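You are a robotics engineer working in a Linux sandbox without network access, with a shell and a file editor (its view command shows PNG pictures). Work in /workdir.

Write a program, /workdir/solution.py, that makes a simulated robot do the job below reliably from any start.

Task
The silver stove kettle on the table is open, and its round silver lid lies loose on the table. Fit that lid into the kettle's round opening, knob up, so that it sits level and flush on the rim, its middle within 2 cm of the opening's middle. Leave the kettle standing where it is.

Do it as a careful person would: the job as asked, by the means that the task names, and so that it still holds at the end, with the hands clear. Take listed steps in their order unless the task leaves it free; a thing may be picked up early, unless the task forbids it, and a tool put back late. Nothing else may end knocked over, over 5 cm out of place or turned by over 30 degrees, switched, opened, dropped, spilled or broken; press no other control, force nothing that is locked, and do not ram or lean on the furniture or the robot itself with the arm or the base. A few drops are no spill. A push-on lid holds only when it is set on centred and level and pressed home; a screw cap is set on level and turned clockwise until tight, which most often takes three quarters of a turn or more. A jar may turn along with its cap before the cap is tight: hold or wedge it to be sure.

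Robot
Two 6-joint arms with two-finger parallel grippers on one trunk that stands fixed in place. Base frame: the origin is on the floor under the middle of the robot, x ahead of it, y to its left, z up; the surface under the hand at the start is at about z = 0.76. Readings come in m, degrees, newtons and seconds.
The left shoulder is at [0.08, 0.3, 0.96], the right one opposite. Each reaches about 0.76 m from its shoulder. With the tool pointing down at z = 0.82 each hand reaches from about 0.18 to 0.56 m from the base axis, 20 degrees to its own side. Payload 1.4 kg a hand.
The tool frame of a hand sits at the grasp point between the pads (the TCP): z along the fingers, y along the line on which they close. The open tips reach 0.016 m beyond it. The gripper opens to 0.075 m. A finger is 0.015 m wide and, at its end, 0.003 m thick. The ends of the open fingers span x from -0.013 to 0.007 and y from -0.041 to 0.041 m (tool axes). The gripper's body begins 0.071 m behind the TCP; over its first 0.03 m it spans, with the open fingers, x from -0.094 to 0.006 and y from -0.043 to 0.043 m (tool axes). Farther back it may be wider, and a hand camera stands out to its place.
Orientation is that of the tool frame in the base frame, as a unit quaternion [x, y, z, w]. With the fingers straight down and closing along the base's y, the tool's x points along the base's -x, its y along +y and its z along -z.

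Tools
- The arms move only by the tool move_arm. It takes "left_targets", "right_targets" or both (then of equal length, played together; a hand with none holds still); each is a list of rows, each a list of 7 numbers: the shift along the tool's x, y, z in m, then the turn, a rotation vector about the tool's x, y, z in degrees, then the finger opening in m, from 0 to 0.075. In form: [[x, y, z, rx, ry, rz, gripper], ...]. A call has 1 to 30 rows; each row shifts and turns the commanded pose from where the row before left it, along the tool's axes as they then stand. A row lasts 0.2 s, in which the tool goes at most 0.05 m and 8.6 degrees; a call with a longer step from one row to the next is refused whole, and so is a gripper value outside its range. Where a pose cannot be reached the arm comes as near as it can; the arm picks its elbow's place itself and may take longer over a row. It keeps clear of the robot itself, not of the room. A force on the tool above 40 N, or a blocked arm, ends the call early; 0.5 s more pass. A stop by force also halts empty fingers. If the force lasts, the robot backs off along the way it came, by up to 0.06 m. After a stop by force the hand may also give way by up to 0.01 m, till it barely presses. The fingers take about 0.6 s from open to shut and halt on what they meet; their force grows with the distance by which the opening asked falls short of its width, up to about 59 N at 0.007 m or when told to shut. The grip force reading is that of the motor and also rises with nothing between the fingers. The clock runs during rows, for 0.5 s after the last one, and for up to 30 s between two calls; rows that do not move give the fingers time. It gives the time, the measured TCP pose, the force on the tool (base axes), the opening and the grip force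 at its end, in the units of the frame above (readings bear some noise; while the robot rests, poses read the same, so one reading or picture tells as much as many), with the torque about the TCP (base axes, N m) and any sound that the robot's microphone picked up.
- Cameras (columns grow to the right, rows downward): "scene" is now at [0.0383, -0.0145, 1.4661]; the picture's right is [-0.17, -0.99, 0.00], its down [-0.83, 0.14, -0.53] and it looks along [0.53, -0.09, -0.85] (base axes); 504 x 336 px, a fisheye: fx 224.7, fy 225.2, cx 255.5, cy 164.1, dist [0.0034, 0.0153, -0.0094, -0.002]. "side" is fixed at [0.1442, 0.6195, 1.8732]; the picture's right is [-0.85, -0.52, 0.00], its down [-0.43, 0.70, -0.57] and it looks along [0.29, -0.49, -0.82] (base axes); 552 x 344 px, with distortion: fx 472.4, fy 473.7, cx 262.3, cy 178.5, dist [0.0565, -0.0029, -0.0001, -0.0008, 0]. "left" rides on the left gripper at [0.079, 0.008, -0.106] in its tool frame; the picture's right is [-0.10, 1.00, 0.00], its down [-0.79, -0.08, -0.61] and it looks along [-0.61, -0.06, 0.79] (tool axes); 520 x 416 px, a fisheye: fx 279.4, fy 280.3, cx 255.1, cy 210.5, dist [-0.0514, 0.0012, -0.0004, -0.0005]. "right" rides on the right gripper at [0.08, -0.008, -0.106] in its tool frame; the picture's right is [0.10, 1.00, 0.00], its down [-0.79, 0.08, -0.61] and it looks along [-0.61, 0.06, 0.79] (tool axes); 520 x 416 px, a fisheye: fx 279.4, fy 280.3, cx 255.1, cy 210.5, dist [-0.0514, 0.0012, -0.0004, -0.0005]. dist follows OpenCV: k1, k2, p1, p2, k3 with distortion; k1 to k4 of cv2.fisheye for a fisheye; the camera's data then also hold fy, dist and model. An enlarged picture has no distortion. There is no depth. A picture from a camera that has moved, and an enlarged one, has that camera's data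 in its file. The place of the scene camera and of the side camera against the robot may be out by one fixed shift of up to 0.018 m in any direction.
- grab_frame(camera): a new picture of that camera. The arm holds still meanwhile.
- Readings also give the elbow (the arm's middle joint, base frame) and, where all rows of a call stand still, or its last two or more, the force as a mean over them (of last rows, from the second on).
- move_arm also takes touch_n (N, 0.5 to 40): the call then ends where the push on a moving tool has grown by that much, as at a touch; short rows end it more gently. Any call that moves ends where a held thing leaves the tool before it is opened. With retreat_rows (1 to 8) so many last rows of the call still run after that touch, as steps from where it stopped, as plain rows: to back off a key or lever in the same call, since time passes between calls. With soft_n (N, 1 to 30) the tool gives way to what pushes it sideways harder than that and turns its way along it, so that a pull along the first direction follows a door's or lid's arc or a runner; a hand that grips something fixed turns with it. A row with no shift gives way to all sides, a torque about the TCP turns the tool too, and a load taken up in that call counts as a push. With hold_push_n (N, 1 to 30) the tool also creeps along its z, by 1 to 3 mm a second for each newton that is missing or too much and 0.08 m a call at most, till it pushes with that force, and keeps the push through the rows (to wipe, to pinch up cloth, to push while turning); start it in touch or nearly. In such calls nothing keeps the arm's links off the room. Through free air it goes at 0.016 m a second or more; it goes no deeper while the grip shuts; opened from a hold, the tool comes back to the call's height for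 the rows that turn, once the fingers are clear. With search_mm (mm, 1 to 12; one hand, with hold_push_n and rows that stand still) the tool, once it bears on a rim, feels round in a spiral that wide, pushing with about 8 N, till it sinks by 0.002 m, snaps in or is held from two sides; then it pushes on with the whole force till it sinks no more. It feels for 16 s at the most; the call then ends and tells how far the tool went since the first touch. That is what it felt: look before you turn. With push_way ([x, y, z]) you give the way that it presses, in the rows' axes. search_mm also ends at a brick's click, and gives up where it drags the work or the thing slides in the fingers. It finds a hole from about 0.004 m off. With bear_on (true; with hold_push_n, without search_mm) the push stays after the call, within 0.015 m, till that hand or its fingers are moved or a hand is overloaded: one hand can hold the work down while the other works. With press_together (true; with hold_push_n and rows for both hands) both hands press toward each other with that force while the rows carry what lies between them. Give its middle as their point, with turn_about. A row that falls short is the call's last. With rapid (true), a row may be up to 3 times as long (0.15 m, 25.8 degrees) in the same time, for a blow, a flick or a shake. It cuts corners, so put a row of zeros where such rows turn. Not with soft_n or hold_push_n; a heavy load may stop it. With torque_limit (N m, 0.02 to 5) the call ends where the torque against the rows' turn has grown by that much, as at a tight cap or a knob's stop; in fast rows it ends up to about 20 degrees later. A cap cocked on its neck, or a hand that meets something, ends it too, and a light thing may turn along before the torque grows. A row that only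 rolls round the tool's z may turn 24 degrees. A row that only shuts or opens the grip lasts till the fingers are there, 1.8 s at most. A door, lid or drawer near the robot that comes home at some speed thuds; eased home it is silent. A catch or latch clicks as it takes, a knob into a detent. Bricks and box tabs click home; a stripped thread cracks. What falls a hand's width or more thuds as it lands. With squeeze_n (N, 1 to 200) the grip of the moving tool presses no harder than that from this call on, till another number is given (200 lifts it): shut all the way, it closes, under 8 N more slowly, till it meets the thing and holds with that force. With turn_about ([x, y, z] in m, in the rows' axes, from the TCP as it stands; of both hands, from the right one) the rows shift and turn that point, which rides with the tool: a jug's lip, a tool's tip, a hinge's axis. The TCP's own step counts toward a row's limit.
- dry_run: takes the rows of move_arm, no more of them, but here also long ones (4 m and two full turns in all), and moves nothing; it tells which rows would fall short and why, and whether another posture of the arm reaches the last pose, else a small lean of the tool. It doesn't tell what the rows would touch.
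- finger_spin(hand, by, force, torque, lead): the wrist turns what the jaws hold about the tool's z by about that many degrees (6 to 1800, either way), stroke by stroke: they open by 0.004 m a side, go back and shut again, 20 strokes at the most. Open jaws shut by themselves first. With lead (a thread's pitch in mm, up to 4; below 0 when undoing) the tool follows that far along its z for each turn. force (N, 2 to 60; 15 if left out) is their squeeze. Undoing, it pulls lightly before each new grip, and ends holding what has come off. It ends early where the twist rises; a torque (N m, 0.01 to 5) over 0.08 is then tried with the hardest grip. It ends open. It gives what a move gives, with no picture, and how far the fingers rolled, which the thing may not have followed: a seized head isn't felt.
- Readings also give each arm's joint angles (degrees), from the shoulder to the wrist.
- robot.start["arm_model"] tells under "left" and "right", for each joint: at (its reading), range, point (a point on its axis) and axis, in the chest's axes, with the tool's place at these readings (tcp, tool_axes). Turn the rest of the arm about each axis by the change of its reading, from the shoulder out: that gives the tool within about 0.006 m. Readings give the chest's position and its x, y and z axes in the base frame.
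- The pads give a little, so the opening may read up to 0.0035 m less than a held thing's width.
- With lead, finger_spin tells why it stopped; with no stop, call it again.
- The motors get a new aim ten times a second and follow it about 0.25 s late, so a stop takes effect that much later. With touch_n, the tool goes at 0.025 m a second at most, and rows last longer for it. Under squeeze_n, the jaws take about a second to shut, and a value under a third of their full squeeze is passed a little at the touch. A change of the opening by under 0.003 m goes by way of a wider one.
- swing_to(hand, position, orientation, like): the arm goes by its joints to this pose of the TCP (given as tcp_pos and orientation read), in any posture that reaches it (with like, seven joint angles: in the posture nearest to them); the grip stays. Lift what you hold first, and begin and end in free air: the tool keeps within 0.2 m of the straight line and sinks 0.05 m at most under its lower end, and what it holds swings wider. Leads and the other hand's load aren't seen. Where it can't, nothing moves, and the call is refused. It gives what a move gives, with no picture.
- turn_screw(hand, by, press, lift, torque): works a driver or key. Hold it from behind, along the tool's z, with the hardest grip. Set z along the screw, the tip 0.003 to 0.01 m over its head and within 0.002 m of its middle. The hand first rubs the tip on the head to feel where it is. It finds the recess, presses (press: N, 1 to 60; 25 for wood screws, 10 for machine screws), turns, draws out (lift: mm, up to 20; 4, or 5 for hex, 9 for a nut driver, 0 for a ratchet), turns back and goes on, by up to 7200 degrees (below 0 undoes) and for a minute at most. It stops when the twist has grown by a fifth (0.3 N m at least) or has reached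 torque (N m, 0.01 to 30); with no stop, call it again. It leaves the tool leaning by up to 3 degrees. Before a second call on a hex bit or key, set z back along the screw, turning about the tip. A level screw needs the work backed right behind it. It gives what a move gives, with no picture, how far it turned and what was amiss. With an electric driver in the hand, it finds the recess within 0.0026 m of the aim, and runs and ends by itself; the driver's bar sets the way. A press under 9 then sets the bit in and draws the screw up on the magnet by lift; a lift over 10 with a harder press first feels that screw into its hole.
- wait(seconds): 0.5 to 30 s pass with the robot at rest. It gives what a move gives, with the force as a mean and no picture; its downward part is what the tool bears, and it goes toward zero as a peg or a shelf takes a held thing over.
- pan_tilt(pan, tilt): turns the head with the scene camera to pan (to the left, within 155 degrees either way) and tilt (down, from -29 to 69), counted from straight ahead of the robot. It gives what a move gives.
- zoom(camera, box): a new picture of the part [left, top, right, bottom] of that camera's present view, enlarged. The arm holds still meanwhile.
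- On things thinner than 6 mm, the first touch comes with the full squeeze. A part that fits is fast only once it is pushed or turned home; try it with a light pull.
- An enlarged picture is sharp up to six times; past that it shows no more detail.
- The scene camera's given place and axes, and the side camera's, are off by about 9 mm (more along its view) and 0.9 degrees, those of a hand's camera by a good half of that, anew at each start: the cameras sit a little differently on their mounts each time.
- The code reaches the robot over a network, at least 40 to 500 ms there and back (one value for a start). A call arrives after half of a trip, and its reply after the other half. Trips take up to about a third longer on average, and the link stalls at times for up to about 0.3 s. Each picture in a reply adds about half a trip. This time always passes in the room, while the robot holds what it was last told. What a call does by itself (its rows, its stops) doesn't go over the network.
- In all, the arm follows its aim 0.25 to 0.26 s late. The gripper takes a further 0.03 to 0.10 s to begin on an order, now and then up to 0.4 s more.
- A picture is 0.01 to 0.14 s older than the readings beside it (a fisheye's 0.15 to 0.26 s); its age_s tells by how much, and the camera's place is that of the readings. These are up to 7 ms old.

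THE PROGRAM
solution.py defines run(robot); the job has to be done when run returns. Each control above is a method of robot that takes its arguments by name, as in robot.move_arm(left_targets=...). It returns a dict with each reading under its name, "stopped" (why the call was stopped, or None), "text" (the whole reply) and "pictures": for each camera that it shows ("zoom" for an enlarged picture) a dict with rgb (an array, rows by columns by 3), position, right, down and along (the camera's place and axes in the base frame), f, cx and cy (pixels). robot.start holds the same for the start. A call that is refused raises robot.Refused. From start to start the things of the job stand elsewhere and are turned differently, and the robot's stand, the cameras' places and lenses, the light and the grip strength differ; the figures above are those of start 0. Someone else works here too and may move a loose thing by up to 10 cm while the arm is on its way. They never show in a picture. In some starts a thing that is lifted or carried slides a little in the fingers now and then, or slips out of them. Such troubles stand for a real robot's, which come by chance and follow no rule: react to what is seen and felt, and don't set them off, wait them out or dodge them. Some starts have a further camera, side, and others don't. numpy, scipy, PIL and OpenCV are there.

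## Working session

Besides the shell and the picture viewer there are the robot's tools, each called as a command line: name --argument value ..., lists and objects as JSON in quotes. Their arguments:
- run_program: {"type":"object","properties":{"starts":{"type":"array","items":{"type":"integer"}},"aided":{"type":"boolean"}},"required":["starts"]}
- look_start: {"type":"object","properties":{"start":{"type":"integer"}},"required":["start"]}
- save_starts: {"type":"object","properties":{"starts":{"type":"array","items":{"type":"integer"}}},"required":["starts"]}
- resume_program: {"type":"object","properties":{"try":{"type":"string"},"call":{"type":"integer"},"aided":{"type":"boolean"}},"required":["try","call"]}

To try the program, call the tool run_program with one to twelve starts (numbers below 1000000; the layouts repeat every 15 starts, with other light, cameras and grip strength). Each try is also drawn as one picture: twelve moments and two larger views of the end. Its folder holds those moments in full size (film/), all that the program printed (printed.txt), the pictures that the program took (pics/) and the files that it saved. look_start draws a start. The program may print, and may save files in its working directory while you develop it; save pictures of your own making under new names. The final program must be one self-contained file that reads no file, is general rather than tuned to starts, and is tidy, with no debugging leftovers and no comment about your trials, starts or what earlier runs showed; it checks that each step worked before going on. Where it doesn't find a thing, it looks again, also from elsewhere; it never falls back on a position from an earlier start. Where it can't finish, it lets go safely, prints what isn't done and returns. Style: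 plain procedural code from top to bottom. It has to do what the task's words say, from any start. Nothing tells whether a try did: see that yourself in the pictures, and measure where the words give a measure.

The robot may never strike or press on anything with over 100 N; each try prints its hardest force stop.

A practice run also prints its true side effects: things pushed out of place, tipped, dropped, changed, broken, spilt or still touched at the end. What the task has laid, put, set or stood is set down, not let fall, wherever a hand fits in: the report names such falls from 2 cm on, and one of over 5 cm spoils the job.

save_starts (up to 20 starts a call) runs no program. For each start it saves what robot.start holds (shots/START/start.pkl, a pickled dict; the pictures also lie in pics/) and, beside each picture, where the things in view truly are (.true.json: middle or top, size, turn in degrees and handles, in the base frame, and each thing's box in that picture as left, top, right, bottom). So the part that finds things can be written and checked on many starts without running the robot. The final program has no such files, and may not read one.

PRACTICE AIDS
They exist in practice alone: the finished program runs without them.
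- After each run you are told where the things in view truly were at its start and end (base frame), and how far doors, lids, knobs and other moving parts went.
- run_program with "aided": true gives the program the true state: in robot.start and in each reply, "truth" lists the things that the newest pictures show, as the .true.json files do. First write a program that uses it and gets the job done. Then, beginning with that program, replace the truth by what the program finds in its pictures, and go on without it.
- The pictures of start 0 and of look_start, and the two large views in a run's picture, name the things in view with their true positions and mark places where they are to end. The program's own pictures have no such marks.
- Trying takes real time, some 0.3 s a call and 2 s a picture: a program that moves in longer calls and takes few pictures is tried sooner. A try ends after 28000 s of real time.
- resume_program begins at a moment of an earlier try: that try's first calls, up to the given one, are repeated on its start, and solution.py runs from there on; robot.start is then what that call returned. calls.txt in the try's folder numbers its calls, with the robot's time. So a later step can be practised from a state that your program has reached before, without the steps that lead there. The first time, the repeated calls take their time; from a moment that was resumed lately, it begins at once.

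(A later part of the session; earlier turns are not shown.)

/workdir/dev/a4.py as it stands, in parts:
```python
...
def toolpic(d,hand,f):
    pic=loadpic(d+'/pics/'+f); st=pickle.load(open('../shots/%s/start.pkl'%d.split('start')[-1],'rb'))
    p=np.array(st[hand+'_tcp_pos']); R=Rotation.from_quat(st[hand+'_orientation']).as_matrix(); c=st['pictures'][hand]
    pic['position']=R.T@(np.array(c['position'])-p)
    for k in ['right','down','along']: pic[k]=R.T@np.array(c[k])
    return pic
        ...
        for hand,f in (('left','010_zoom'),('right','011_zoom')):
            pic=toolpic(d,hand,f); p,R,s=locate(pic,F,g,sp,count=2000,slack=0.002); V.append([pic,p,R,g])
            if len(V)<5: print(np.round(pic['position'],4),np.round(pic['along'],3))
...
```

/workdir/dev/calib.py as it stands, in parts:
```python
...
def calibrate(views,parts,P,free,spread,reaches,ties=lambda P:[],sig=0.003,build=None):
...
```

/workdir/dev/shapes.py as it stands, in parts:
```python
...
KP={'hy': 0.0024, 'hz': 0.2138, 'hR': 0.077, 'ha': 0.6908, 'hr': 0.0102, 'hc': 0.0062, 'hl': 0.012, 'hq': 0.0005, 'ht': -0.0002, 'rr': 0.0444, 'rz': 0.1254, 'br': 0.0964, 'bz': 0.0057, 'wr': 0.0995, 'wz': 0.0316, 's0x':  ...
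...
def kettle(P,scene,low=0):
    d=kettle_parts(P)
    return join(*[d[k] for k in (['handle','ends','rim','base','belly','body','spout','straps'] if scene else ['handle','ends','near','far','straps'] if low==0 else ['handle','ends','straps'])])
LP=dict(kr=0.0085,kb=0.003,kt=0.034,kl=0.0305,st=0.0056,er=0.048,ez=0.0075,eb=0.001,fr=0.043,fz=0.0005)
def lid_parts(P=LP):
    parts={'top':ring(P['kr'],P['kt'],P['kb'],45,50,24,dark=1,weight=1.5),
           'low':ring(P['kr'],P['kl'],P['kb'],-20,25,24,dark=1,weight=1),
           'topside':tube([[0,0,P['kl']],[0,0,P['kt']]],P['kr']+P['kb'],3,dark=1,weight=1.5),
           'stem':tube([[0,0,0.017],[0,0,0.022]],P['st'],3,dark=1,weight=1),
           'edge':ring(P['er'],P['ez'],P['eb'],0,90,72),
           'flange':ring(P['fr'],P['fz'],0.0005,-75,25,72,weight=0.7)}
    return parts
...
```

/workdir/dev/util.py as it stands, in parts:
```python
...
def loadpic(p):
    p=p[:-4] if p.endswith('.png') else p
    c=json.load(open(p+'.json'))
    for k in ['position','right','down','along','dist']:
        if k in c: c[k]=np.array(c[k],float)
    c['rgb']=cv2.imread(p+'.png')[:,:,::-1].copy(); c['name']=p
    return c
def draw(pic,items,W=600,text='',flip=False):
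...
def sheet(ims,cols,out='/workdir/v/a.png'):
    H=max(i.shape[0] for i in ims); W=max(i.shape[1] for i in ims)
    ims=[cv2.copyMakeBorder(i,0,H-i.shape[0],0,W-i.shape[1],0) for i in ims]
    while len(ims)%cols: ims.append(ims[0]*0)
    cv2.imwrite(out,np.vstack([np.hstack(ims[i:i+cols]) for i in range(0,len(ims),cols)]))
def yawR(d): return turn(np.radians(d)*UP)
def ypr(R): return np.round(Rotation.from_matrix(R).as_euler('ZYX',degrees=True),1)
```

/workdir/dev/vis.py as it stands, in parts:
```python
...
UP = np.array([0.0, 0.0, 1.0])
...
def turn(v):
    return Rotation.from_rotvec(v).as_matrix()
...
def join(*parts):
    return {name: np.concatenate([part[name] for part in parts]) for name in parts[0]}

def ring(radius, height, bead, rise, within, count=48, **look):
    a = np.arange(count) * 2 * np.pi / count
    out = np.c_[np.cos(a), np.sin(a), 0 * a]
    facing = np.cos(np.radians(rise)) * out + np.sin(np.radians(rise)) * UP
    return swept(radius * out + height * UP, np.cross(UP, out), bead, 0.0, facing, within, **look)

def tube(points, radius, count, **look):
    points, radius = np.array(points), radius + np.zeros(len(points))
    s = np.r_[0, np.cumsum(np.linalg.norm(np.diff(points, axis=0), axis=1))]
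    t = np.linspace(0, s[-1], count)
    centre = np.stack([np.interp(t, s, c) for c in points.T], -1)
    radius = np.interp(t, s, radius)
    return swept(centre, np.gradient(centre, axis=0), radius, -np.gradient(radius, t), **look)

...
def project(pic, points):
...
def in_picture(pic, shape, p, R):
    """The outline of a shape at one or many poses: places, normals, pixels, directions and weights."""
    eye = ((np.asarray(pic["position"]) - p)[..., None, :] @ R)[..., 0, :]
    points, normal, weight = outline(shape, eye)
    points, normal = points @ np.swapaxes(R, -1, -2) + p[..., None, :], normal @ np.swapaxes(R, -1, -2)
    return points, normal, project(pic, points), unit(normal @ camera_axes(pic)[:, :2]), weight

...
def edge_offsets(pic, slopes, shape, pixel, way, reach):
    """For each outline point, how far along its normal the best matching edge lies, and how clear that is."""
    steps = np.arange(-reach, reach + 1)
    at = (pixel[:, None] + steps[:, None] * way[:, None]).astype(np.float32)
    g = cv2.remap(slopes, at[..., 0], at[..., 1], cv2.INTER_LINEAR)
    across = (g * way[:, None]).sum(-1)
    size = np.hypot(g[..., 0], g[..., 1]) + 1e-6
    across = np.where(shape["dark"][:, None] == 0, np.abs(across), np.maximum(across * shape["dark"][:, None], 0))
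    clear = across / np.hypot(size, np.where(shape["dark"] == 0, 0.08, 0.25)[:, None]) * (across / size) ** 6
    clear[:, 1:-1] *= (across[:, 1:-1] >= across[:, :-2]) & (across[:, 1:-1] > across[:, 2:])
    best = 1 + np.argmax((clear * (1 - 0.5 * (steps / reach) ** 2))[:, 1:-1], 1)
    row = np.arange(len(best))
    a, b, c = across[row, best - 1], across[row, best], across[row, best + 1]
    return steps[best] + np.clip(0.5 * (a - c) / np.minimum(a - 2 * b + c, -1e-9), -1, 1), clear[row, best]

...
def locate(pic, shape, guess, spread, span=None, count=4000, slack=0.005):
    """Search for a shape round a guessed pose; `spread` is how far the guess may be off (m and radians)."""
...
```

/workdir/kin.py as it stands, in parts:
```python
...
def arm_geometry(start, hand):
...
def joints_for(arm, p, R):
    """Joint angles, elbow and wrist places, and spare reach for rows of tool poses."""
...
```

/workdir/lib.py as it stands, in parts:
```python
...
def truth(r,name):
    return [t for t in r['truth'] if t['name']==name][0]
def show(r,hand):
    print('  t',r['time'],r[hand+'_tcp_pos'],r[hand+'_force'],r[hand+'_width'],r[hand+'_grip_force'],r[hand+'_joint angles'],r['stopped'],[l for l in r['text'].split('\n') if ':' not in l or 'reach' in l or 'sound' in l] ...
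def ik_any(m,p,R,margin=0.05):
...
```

View /workdir/v/a.png

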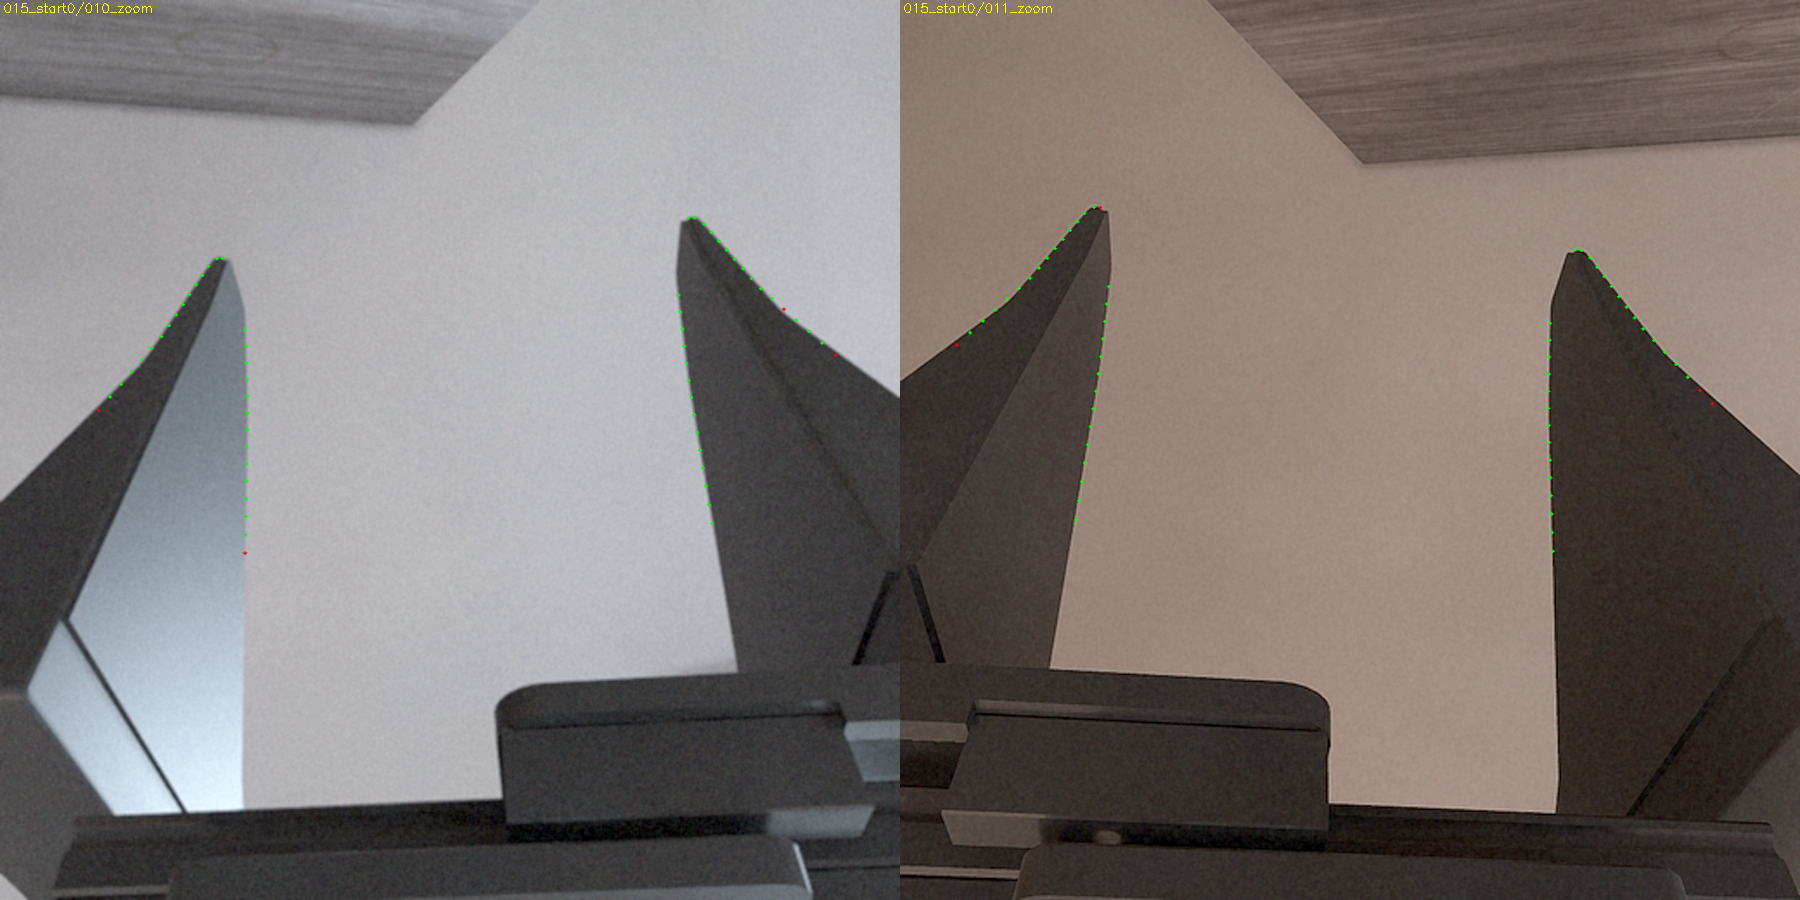

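```bash
cd /workdir/dev; python3 - <<'E'
s=open('shapes.py').read()
s=s[:s.index('FP=')]+'''FP=dict(i0=-0.0058,i1=-0.0159,i2=-0.039,o0=0.0024,o1=0.0074,o2=0.0165,oz=-0.013,tz=0.016,tx=0.007,ox=0.007)
def finger_parts(P,w):
    parts={}
    for s in (-1,1):
        y=s*w/2
        parts['in%d'%s]=tube([[0.005,y,P['tz']],[P['i0'],y,P['tz']],[P['i1'],y,0.005],[P['i2'],y,-0.03]],0,20,facing=-s*Y,within=90,weight=0.5)
        parts['out%d'%s]=tube([[P['ox'],y+s*P['o0'],0.015],[P['ox'],y+s*P['o1'],P['oz']],[P['ox'],y+s*P['o2'],-0.033]],0,20,facing=s*Y,within=90,dark=1)
        parts['tip%d'%s]=tube([[P['tx'],y+s*0.0008,P['tz']],[P['tx'],y+s*0.0018,P['tz']]],0,2,facing=UP,within=90,dark=1,weight=3)
    return parts
'''
open('shapes.py','w').write(s)
s=open('a4.py').read().replace("count=2000,slack=0.002","span=np.array([.011,.011,.011,0,0,0]),count=3000,slack=0.002")
open('a4.py','w').write(s)
E
python3 a4.py | tail -4
cat > a5.py <<'E'
from calib import *; from shapes import *
from a4 import toolpic
L=join(*lid_parts().values()); V=[]
for d in sorted(glob.glob('../runs/015_start*')):
    T=pickle.load(open(d+'/truth.pkl','rb'))['stove kettle lid']
    pic=loadpic(d+'/pics/009_zoom'); g=(np.r_[T['handles'][0][:2],0.76],np.eye(3))
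    p,R,s=locate(pic,L,g,np.array([.02,.02,.01,.02,.02,.001]),slack=0.003); V.append([pic,p,R,g]); print(np.round((p-g[0])*1000),round(s,2),end=' ')
for d,f in [('009','010'),('009','015'),('014','025'),('014','027'),('014','029'),('014','064')]:
    pic=toolpic('../runs/%s_start2'%d,'right',f+'_zoom')
    R0=turn(np.radians([0,-(90+36),0])); g=(np.array([-0.002,0,0.005])-R0@[0,0,0.033],R0)
    p,R,s=locate(pic,L,g,np.array([.006,.006,.006,.06,.06,.06]),count=6000,slack=0.003); V.append([pic,p,R,(p,R)]); print('\n',f,np.round((p+R@[0,0,0.033])*1000,1),np.round(R[:,2],3),round(s,2),end=' ')
sp=np.array([.02,.02,.01,.03,.03,.03])
P=calibrate(V,lid_parts,LP,list(LP),sp,[.002]*4+[.001]*6+[.0007]*3,lambda P:[({'er':1,'eb':1},0.049,3e-5),({'kt':1,'kb':1},0.037,3e-5),({'eb':1},0.001,1e-4)])
L=join(*lid_parts(P).values())
for v in V[12:]: print(np.round((v[1]+v[2]@[0,0,0.033])*1000,1),np.round(v[2][:,2],3))
sheet([draw(v[0],[(L,v[1],v[2])],900,flip=i>0) for i,v in enumerate([V[0],V[12],V[15],V[17]])],2,'../v/b.png')
E
python3 a5.py
```

```text
support [0.8  0.77 0.79 0.82 0.78 0.84 0.83 0.83 0.77 0.84 0.8  0.83 0.8  0.83
 0.8  0.83 0.84 0.84 0.84 0.83 0.79 0.83 0.83 0.82]
{'i0': -0.0048, 'i1': -0.0156, 'i2': -0.0386, 'o0': 0.0018, 'o1': 0.0066, 'o2': 0.0151, 'oz': -0.0127, 'tz': 0.016, 'tx': 0.0056, 'ox': 0.007}
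[ 0.4  0.7 -0.6 -0.1 -0.   0.1] [4.2 2.7 4.8 0.2 0.2 0.1] [8.4 5.7 8.6 0.5 0.4 0.4]
[ 0.  5. 14.] 0.64 [  8.   5. -12.] 0.71 [ 6. -1. -3.] 0.55 [-4. -8.  6.] 0.67 [-3.  3. -4.] 0.67 [-14.  20.  -9.] 0.66 [-11.   4. -17.] 0.65 [ -4. -10.  -5.] 0.67 [24. -3. -3.] 0.61 [-10. -10.   6.] 0.68 [-2.  1. -1.] 0.65 [17. -0. -4.] 0.65 
 010 [0.1 1.4 3.3] [-0.802  0.007 -0.597] 0.55 
 015 [-2.9  1.9  4.9] [-0.792 -0.015 -0.61 ] 0.46 
 025 [-2.2  2.1  4. ] [-0.793  0.02  -0.609] 0.48 
 027 [ 1.4  1.5 -0.5] [-0.78   0.017 -0.625] 0.5 
 029 [-1.9  1.9  3.6] [-0.796  0.02  -0.605] 0.5 
 064 [1.4 1.4 0. ] [-0.792  0.011 -0.61 ] 0.52 support [0.77 0.81 0.66 0.76 0.78 0.78 0.76 0.8  0.75 0.8  0.77 0.79 0.59 0.5
 0.48 0.6  0.5  0.54]
{'kr': 0.0059, 'kb': 0.0055, 'kt': 0.0315, 'kl': 0.0301, 'st': 0.0053, 'er': 0.048, 'ez': 0.0085, 'eb': 0.001, 'fr': 0.043, 'fz': 0.0007}
[1.1 1.5 2. ] [-0.797 -0.004 -0.604]
[-1.9  1.4  3.5] [-0.785 -0.018 -0.619]
[-0.3  1.8  1.5] [-0.797  0.009 -0.604]
[ 1.8  1.3 -1.1] [-0.772 -0.001 -0.635]
[0.1 1.8 1.1] [-0.801  0.008 -0.599]
[ 1.9  1.3 -0.7] [-0.78  -0.003 -0.626]
```

View /workdir/v/b.png

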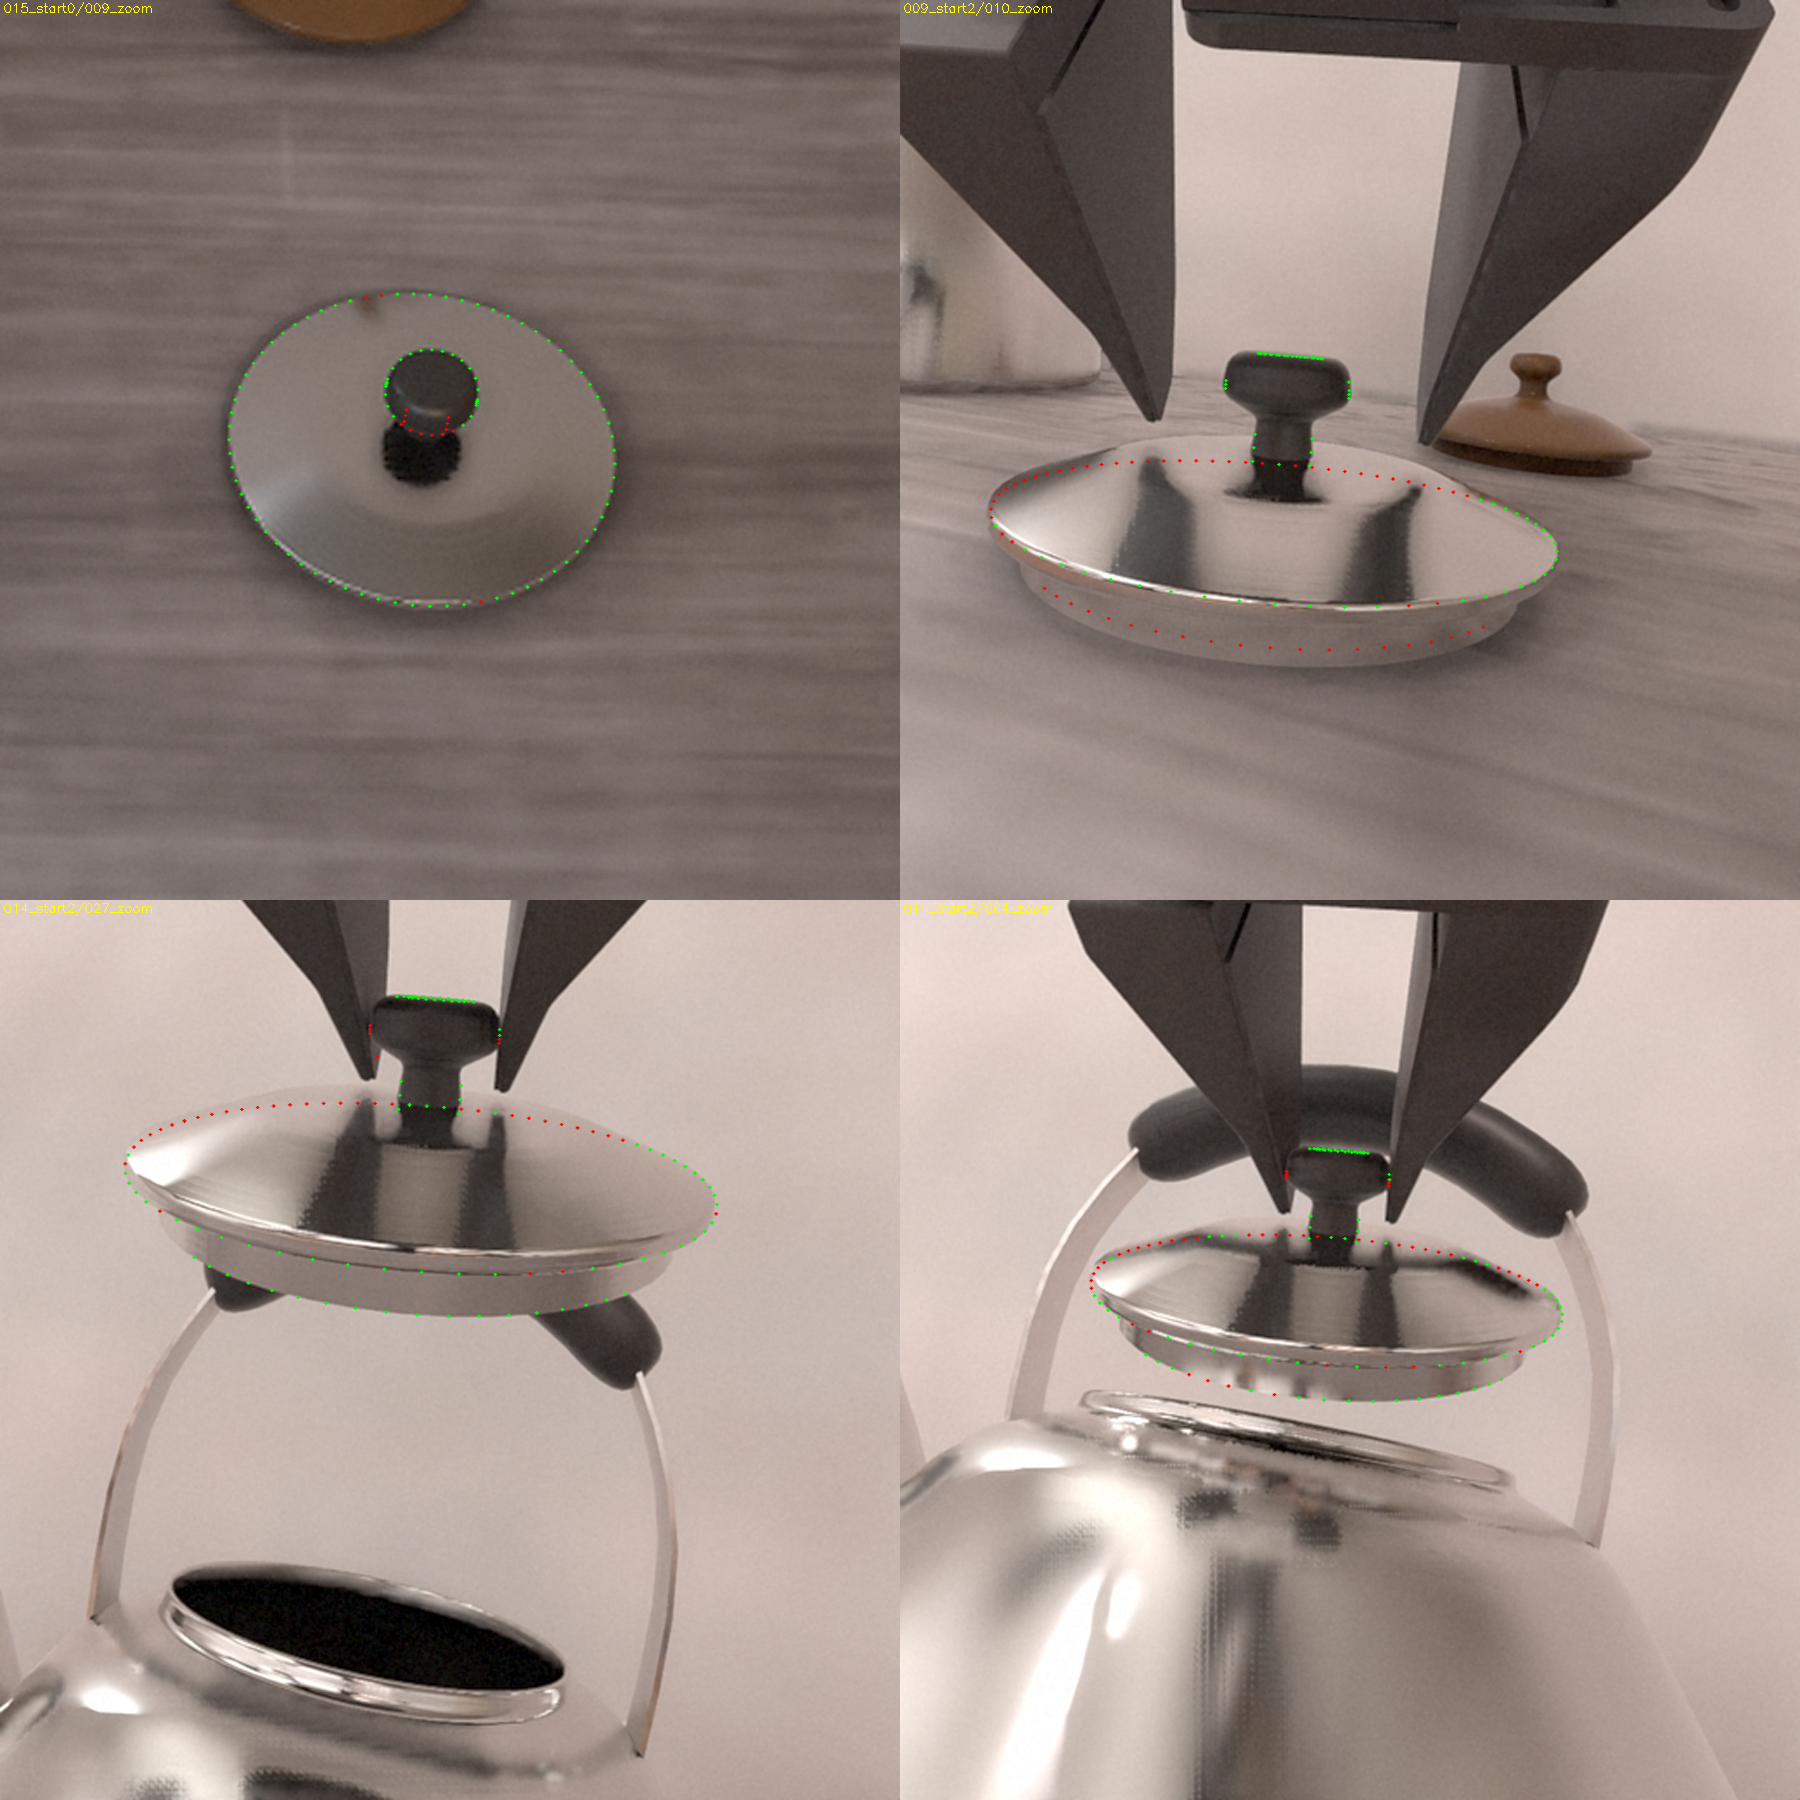

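```bash
cd /workdir/dev; python3 - <<'E'
import pickle
s=open('shapes.py').read()
i=s.index('LP='); j=s.index('FP=')
s=s[:i]+'''LP=dict(kr=0.0078,kb=0.003,kt=0.034,p0=0.0055,p1=0.0053,p2=0.0075,p3=0.0108,p4=0.0114,p5=0.0109,p6=0.0098,er=0.0478,ez=0.0085,ur=0.0485,uz=0.0097,lr=0.0485,lz=0.0072,fr=0.0435,fz=0.0,d0=0.0105,d1=0.0150,d2=0.0165,hr=0.0059,hz=0.0315)
def lid_parts(P=LP):
    z=[0.0175,0.0235,0.0262,0.029,0.032,0.035,0.0363]
    parts={'top':ring(P['kr'],P['kt'],P['kb'],80,30,16,dark=1),
           'knob':tube([[0,0,a] for a in z],np.array([P['p%d'%i] for i in range(7)]),22,dark=1),
           'head':ring(P['hr'],P['hz'],0.0055,30,60,32,dark=1,weight=1.5),
           'edge':ring(P['er'],P['ez'],0.0012,0,90,72),
           'ends':ring(P['er'],P['ez'],0.0012,0,60,96),
           'upper':ring(P['ur'],P['uz'],0,-80,15,64),
           'lower':ring(P['lr'],P['lz'],0,-80,15,64),
           'flange':ring(P['fr'],P['fz'],0,-75,25,64),
           'wall':tube([[0,0,0.001],[0,0,0.004]],P['fr'],3)}
    return parts
def lid(P,scene):
    d=lid_parts(P)
    return join(*[d[k] for k in (['head','edge'] if scene else ['top','knob','ends','upper','lower','flange','wall'])])
FP={'i0': -0.0048, 'i1': -0.0156, 'i2': -0.0386, 'o0': 0.0018, 'o1': 0.0066, 'o2': 0.0151, 'oz': -0.0127, 'tz': 0.016, 'tx': 0.0056, 'ox': 0.007}
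'''+s[s.index('def finger_parts'):]
P=pickle.load(open('KP.pkl','rb'))
i=s.index('KP='); j=s.index('Y=np')
s=s[:i]+'KP='+repr({k:round(float(v),4) for k,v in P.items()})+'\n'+s[j:]
open('shapes.py','w').write(s)
s=open('vis.py').read().replace('== 0, 0.08, 0.25','== 0, 0.05, 0.2')
open('vis.py','w').write(s)
s=open('a5.py').read().replace("L=join(*lid_parts().values())","L=lid(LP,1)").replace("for d,f in [(","L=lid(LP,0)\nfor d,f in [(").replace("({'er':1,'eb':1},0.049,3e-5),({'kt':1,'kb':1},0.037,3e-5),({'eb':1},0.001,1e-4)])","({'er':1},0.0478,3e-5),({'kt':1,'kb':1},0.037,3e-5),({'kb':1},0.003,1e-4)],build=lambda P,v:lid(P,'015_st' in v[0]['name']),sig=0.001)").replace("L=join(*lid_parts(P).values())","L=lid(P,0)").replace("[V[0],V[12]","[V[14],V[12]").replace("flip=i>0","flip=1").replace("[.002]*4+[.001]*6+[.0007]*3","[.001]*10+[.0007]*5")
open('a5.py','w').write(s)
E
python3 a5.py
```

```text
[-1.  5. 14.] 0.84 [  7.   6. -11.] 0.8 [ 6. -1. -4.] 0.71 [-5. -8.  7.] 0.82 [-3.  3. -6.] 0.81 [-14.  20.  -9.] 0.85 [-11.   4. -17.] 0.78 [ -4. -10.  -7.] 0.86 [23. -3. -3.] 0.85 [-10. -10.   6.] 0.8 [-2.  1. -2.] 0.77 [18. -0. -5.] 0.84 
 010 [ 2.6  1.4 -0. ] [-0.783 -0.01  -0.622] 0.69 
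 015 [ 1.9  1.2 -1.3] [-0.784 -0.018 -0.62 ] 0.61 
 025 [ 1.6  1.4 -0.8] [-0.778 -0.001 -0.628] 0.65 
 027 [ 1.6  1.4 -0.8] [-0.776 -0.005 -0.631] 0.69 
 029 [ 1.5  1.4 -0.7] [-0.776 -0.002 -0.63 ] 0.66 
 064 [ 1.6  1.5 -0.3] [-0.785  0.004 -0.619] 0.62 support [0.86 0.81 0.71 0.82 0.8  0.84 0.77 0.87 0.86 0.81 0.77 0.85 0.72 0.65
 0.69 0.73 0.68 0.66]
{'kr': 0.0073, 'kb': 0.003, 'kt': 0.034, 'p0': 0.0056, 'p1': 0.005, 'p2': 0.0063, 'p3': 0.0109, 'p4': 0.0115, 'p5': 0.0109, 'p6': 0.0096, 'er': 0.0478, 'ez': 0.0084, 'ur': 0.0487, 'uz': 0.0095, 'lr': 0.0485, 'lz': 0.007, 'fr': 0.0432, 'fz': -0.0001, 'd0': 0.0105, 'd1': 0.015, 'd2': 0.0165, 'hr': 0.0061, 'hz': 0.0311}
[ 2.7  1.4 -0.2] [-0.782 -0.006 -0.623]
[ 2.1  1.3 -1.5] [-0.785 -0.012 -0.619]
[ 1.7  1.3 -0.9] [-0.777 -0.007 -0.629]
[ 1.7  1.3 -0.9] [-0.778 -0.009 -0.628]
[ 1.6  1.4 -0.9] [-0.778 -0.008 -0.629]
[ 1.7  1.3 -0.5] [-0.782 -0.007 -0.623]
```

View /workdir/v/b.png

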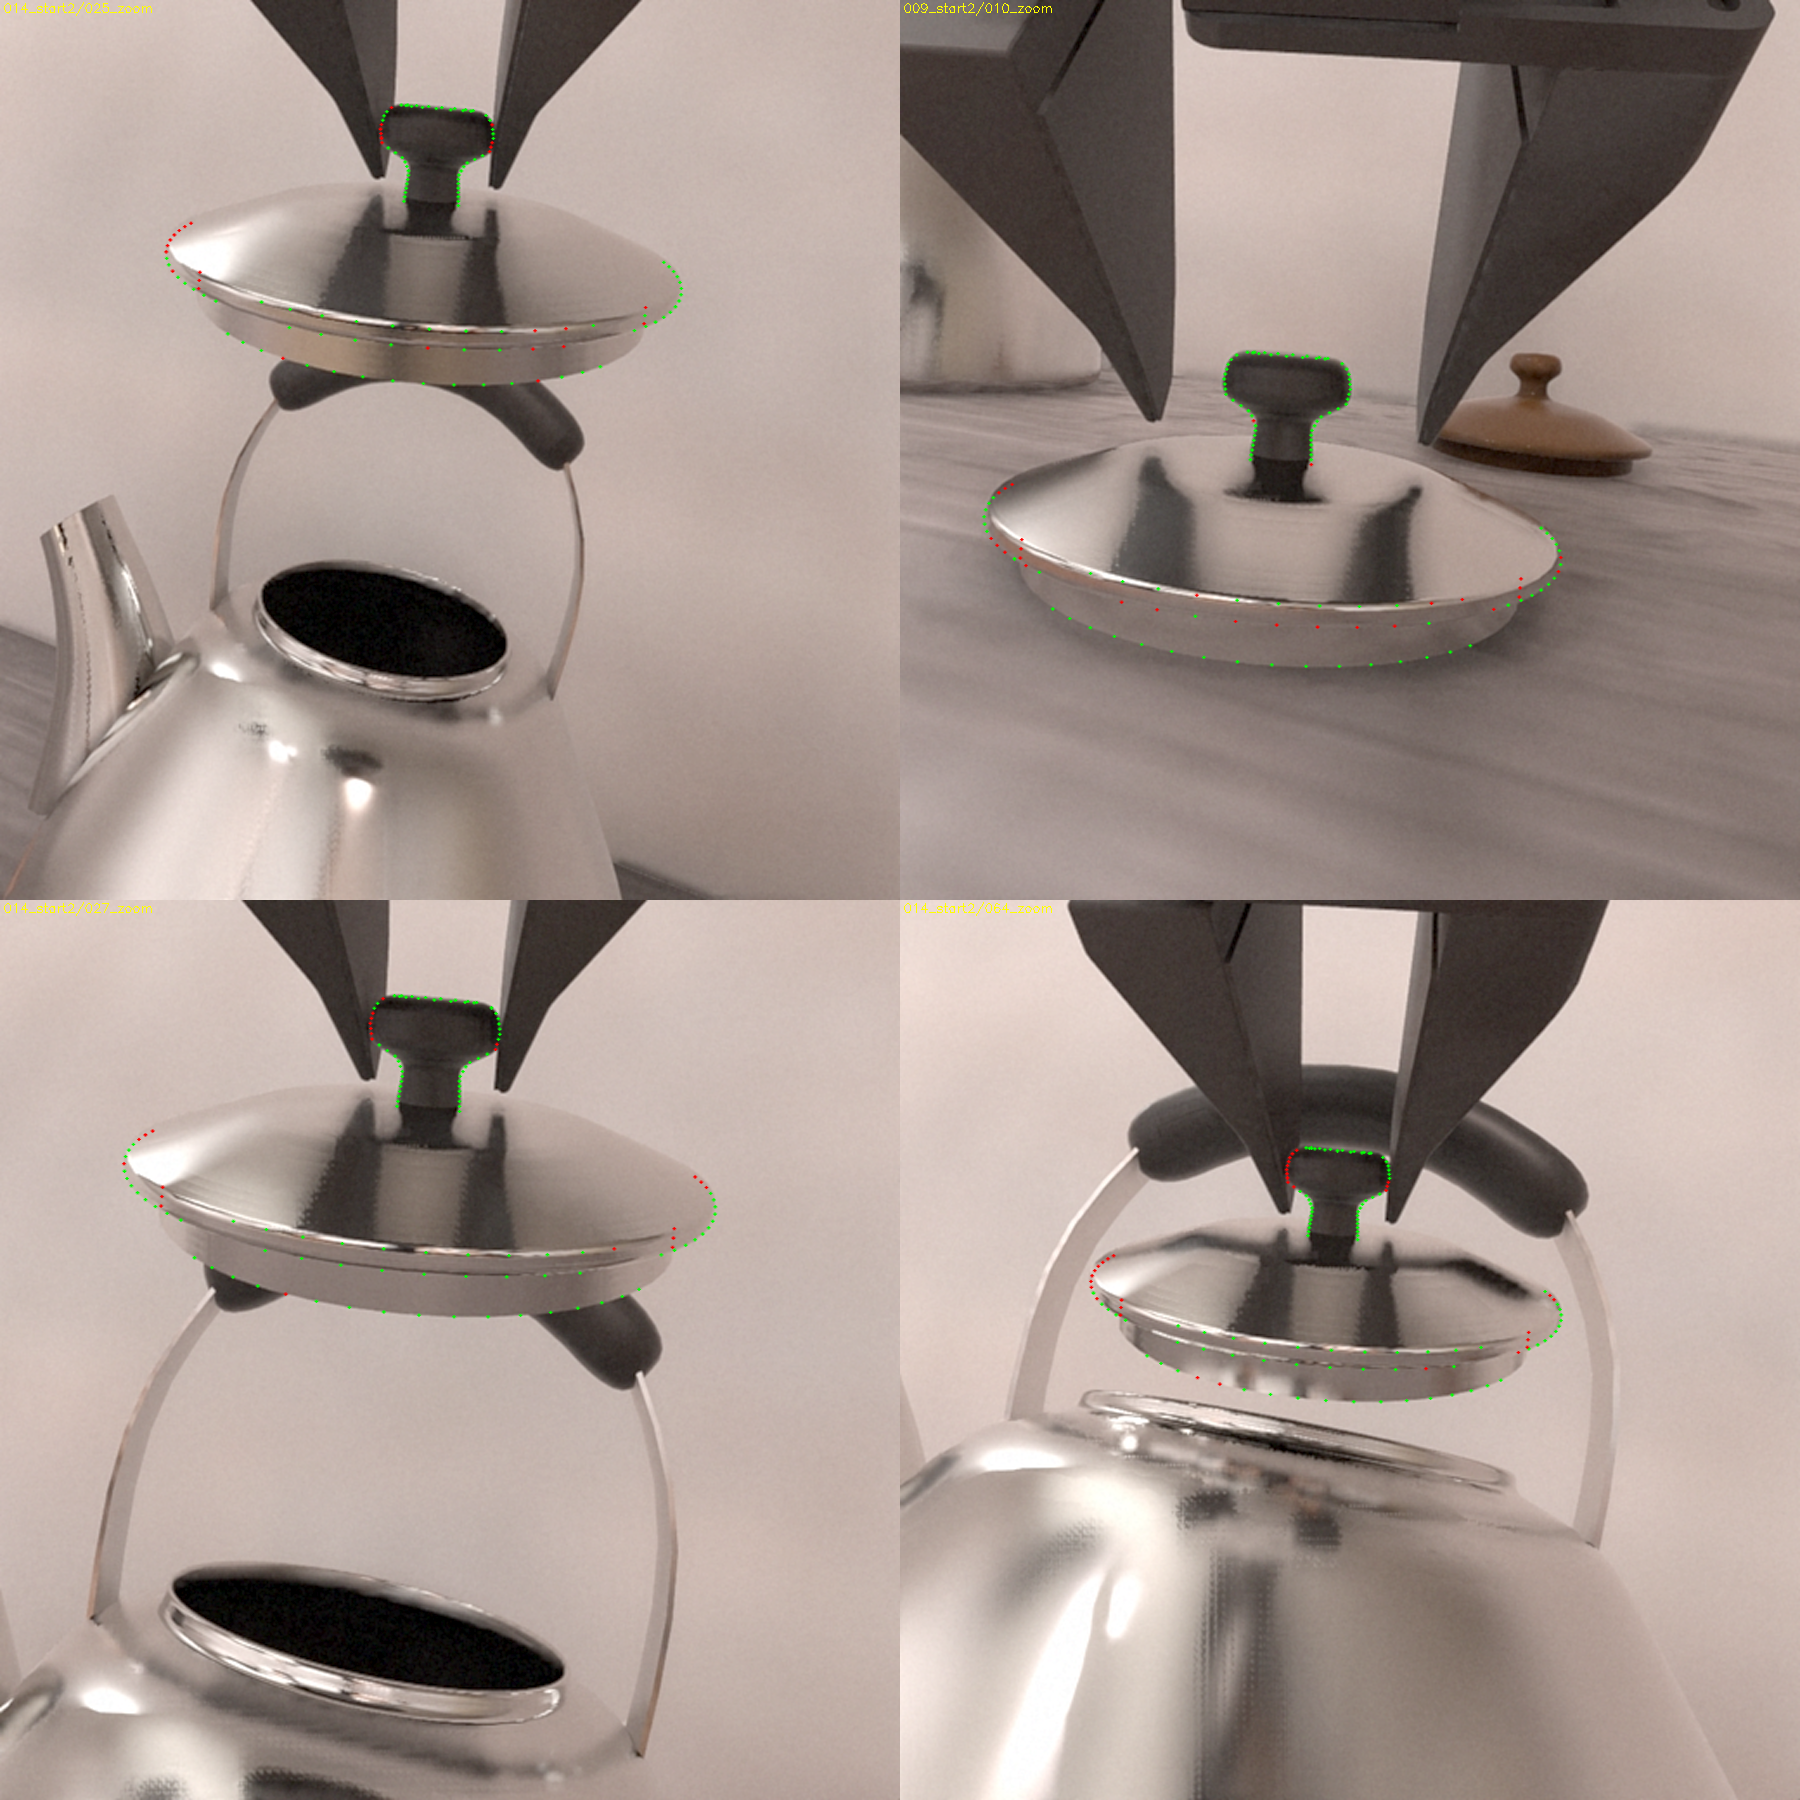

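```bash
cd /workdir/dev; python3 - <<'E'
s=open('shapes.py').read()
i=s.index('LP='); j=s.index('def lid_parts')
s=s[:i]+"LP={'kr': 0.0073, 'kb': 0.003, 'kt': 0.034, 'p0': 0.0056, 'p1': 0.005, 'p2': 0.0063, 'p3': 0.0109, 'p4': 0.0115, 'p5': 0.0109, 'p6': 0.0096, 'er': 0.0478, 'ez': 0.0084, 'ur': 0.0487, 'uz': 0.0095, 'lr': 0.0485, 'lz': 0.007, 'fr': 0.0432, 'fz': -0.0001, 'hr': 0.0061, 'hz': 0.0311}\n"+s[j:]
s=s.replace(",'flange','wall']",",'flange']")
open('shapes.py','w').write(s)
E
cat > a6.py <<'E'
from util import *; from shapes import *
K=kettle(KP,1); L=lid(LP,1); B=ring(0.042,0.008,0.001,0,90,72)
def hide(pic,pts):
    m=pic.setdefault('hidden',np.zeros(pic['rgb'].shape[:2],bool)).astype(np.uint8)
    cv2.fillConvexPoly(m,cv2.convexHull(np.rint(project(pic,pts)).astype(np.int32)),1); pic['hidden']=m>0
ims=[]
for d in sorted(glob.glob('../runs/015_start*')):
    T=pickle.load(open(d+'/truth.pkl','rb'))
    pic=loadpic(d+'/pics/007_zoom'); g=(np.array([0.54,0.03,0.76]),np.eye(3))
    t=time.time()
    p,R,s=locate(pic,K,g,np.array([1,1,.01,.01,.01,9]),np.array([.24,.42,0,0,0,np.pi]),count=40000,slack=0.012)
    e=[np.round((p[:2]-T['stove kettle']['handles'][0][:2])*1000),ypr(yawR(T['stove kettle']['yaw']).T@R)[0],round(s,2),round(time.time()-t,1)]
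    hide(pic,in_picture(pic,K,p,R)[0][in_picture(pic,K,p,R)[4]>0])
    t=time.time()
    p2,R2,s=locate(pic,L,g,np.array([1,1,.01,.01,.01,.01]),np.array([.28,.45,0,0,0,0]),count=30000,slack=0.005)
    e+=[np.round((p2[:2]-T['stove kettle lid']['handles'][0][:2])*1000),round(s,2),round(time.time()-t,1)]
    hide(pic,p2+L['centre']*1.1)
    p3,R3,s=locate(pic,B,g,np.array([1,1,.01,.01,.01,.01]),np.array([.28,.45,0,0,0,0]),count=30000,slack=0.005)
    e+=[np.round(p3,3),round(s,2),T.get('teapot lid',{}).get('centre')]
    p4,R4,s=locate(pic,L,g,np.array([1,1,.01,.01,.01,.01]),np.array([.28,.45,0,0,0,0]),count=30000,slack=0.005); e+=['false lid',round(s,2)]
    print(d[-7:],*e); pic.pop('hidden')
    ims.append(draw(pic,[(K,p,R),(L,p2,R2),(B,p3,R3)],500))
sheet(ims,4)
E
python3 a6.py
```

```text
_start0 [-3.  8.] -178.8 0.6 2.2 [6. 5.] 0.74 0.7 [ 0.757 -0.083  0.759] 0.61 None false lid 0.44
_start1 [12.  7.] 0.6 0.61 2.1 [7. 6.] 0.78 0.7 [ 0.635 -0.07   0.759] 0.53 None false lid 0.28
start10 [7. 1.] -0.3 0.68 2.2 [ 6. -1.] 0.62 0.7 [ 0.703 -0.14   0.759] 0.45 None false lid 0.45
start11 [-6. -3.] 0.8 0.58 2.3 [-2. -7.] 0.71 0.7 [ 0.645 -0.     0.76 ] 0.63 None false lid 0.41
start12 [5. 4.] -0.2 0.55 2.3 [-3.  4.] 0.75 0.7 [ 0.564 -0.182  0.762] 0.47 [0.568, -0.19, 0.78] false lid 0.38
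_start3 [-13.  21.] -179.3 0.63 2.3 [-15.  21.] 0.71 0.7 [ 0.643 -0.214  0.76 ] 0.44 None false lid 0.31
_start4 [-6.  6.] -179.7 0.48 2.2 [-14.   5.] 0.66 0.7 [ 0.565 -0.181  0.761] 0.53 [0.594, -0.19, 0.78] false lid 0.29
_start5 [-4. -7.] -0.1 0.6 2.1 [-4. -9.] 0.81 0.7 [ 0.703 -0.192  0.761] 0.51 None false lid 0.57
_start6 [25. -0.] -0.5 0.76 2.2 [25. -3.] 0.65 0.7 [ 0.762 -0.033  0.76 ] 0.52 None false lid 0.4
_start7 [-7. -5.] 179.9 0.65 2.3 [-10. -10.] 0.77 0.7 [0.69  0.014 0.759] 0.66 None false lid 0.43
_start8 [2. 3.] -0.9 0.52 2.3 [-3.  1.] 0.7 0.7 [ 0.693 -0.022  0.757] 0.63 None false lid 0.4
_start9 [22.  4.] 180.0 0.57 2.2 [17.  0.] 0.82 0.7 [ 0.759 -0.107  0.756] 0.53 None false lid 0.34
```

```bash
cd /workdir/dev; cat > a7.py <<'E'
import sys; sys.path.insert(0,'..')
from kin import *; import pickle,glob
import matplotlib; matplotlib.use('Agg'); import matplotlib.pyplot as plt
fig,ax=plt.subplots(2,3,figsize=(18,10)); ax=ax.ravel()
wrap=lambda a:(a+np.pi)%(2*np.pi)-np.pi
for d in sorted(glob.glob('../runs/015_start*')):
    am,log=pickle.load(open(d+'/log.pkl','rb')); st=pickle.load(open('../shots/%s/start.pkl'%d.split('start')[-1],'rb'))
    for h in ['left','right']:
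        a=arm_geometry(st,h)
        qc=joints_for(a,np.array([l[0][h][0] for l in log]),np.array([l[0][h][1] for l in log]))[0]
        qm=joints_for(a,np.array([l[1][h+'_tcp_pos'] for l in log]),Rotation.from_quat([l[1][h+'_orientation'] for l in log]).as_matrix())[0]
        e=np.degrees(wrap(qm-qc))[1:]; dq=np.degrees(wrap(np.diff(qm,axis=0)))
        for j in range(6): ax[j].plot(np.arcsinh(dq[:,j]*2),e[:,j],'.',ms=4); ax[j].set_title('joint %d'%j); ax[j].set_ylim(-3,3); ax[j].grid(True)
    if d.endswith('start0'):
        print(np.round(np.degrees(a['low'])),np.round(np.degrees(a['high']))); print(np.round(np.degrees(qm[:3]),1)); print([l[1][h+'_joint angles'] for l in log[:3]]); print(np.round(e,2))
plt.tight_layout(); plt.savefig('../v/a.png',dpi=80)
E
python3 a7.py
```

```text
Traceback (most recent call last):
  File "/workdir/dev/a7.py", line 3, in <module>
    import matplotlib; matplotlib.use('Agg'); import matplotlib.pyplot as plt
    ^^^^^^^^^^^^^^^^^
ModuleNotFoundError: No module named 'matplotlib'
```

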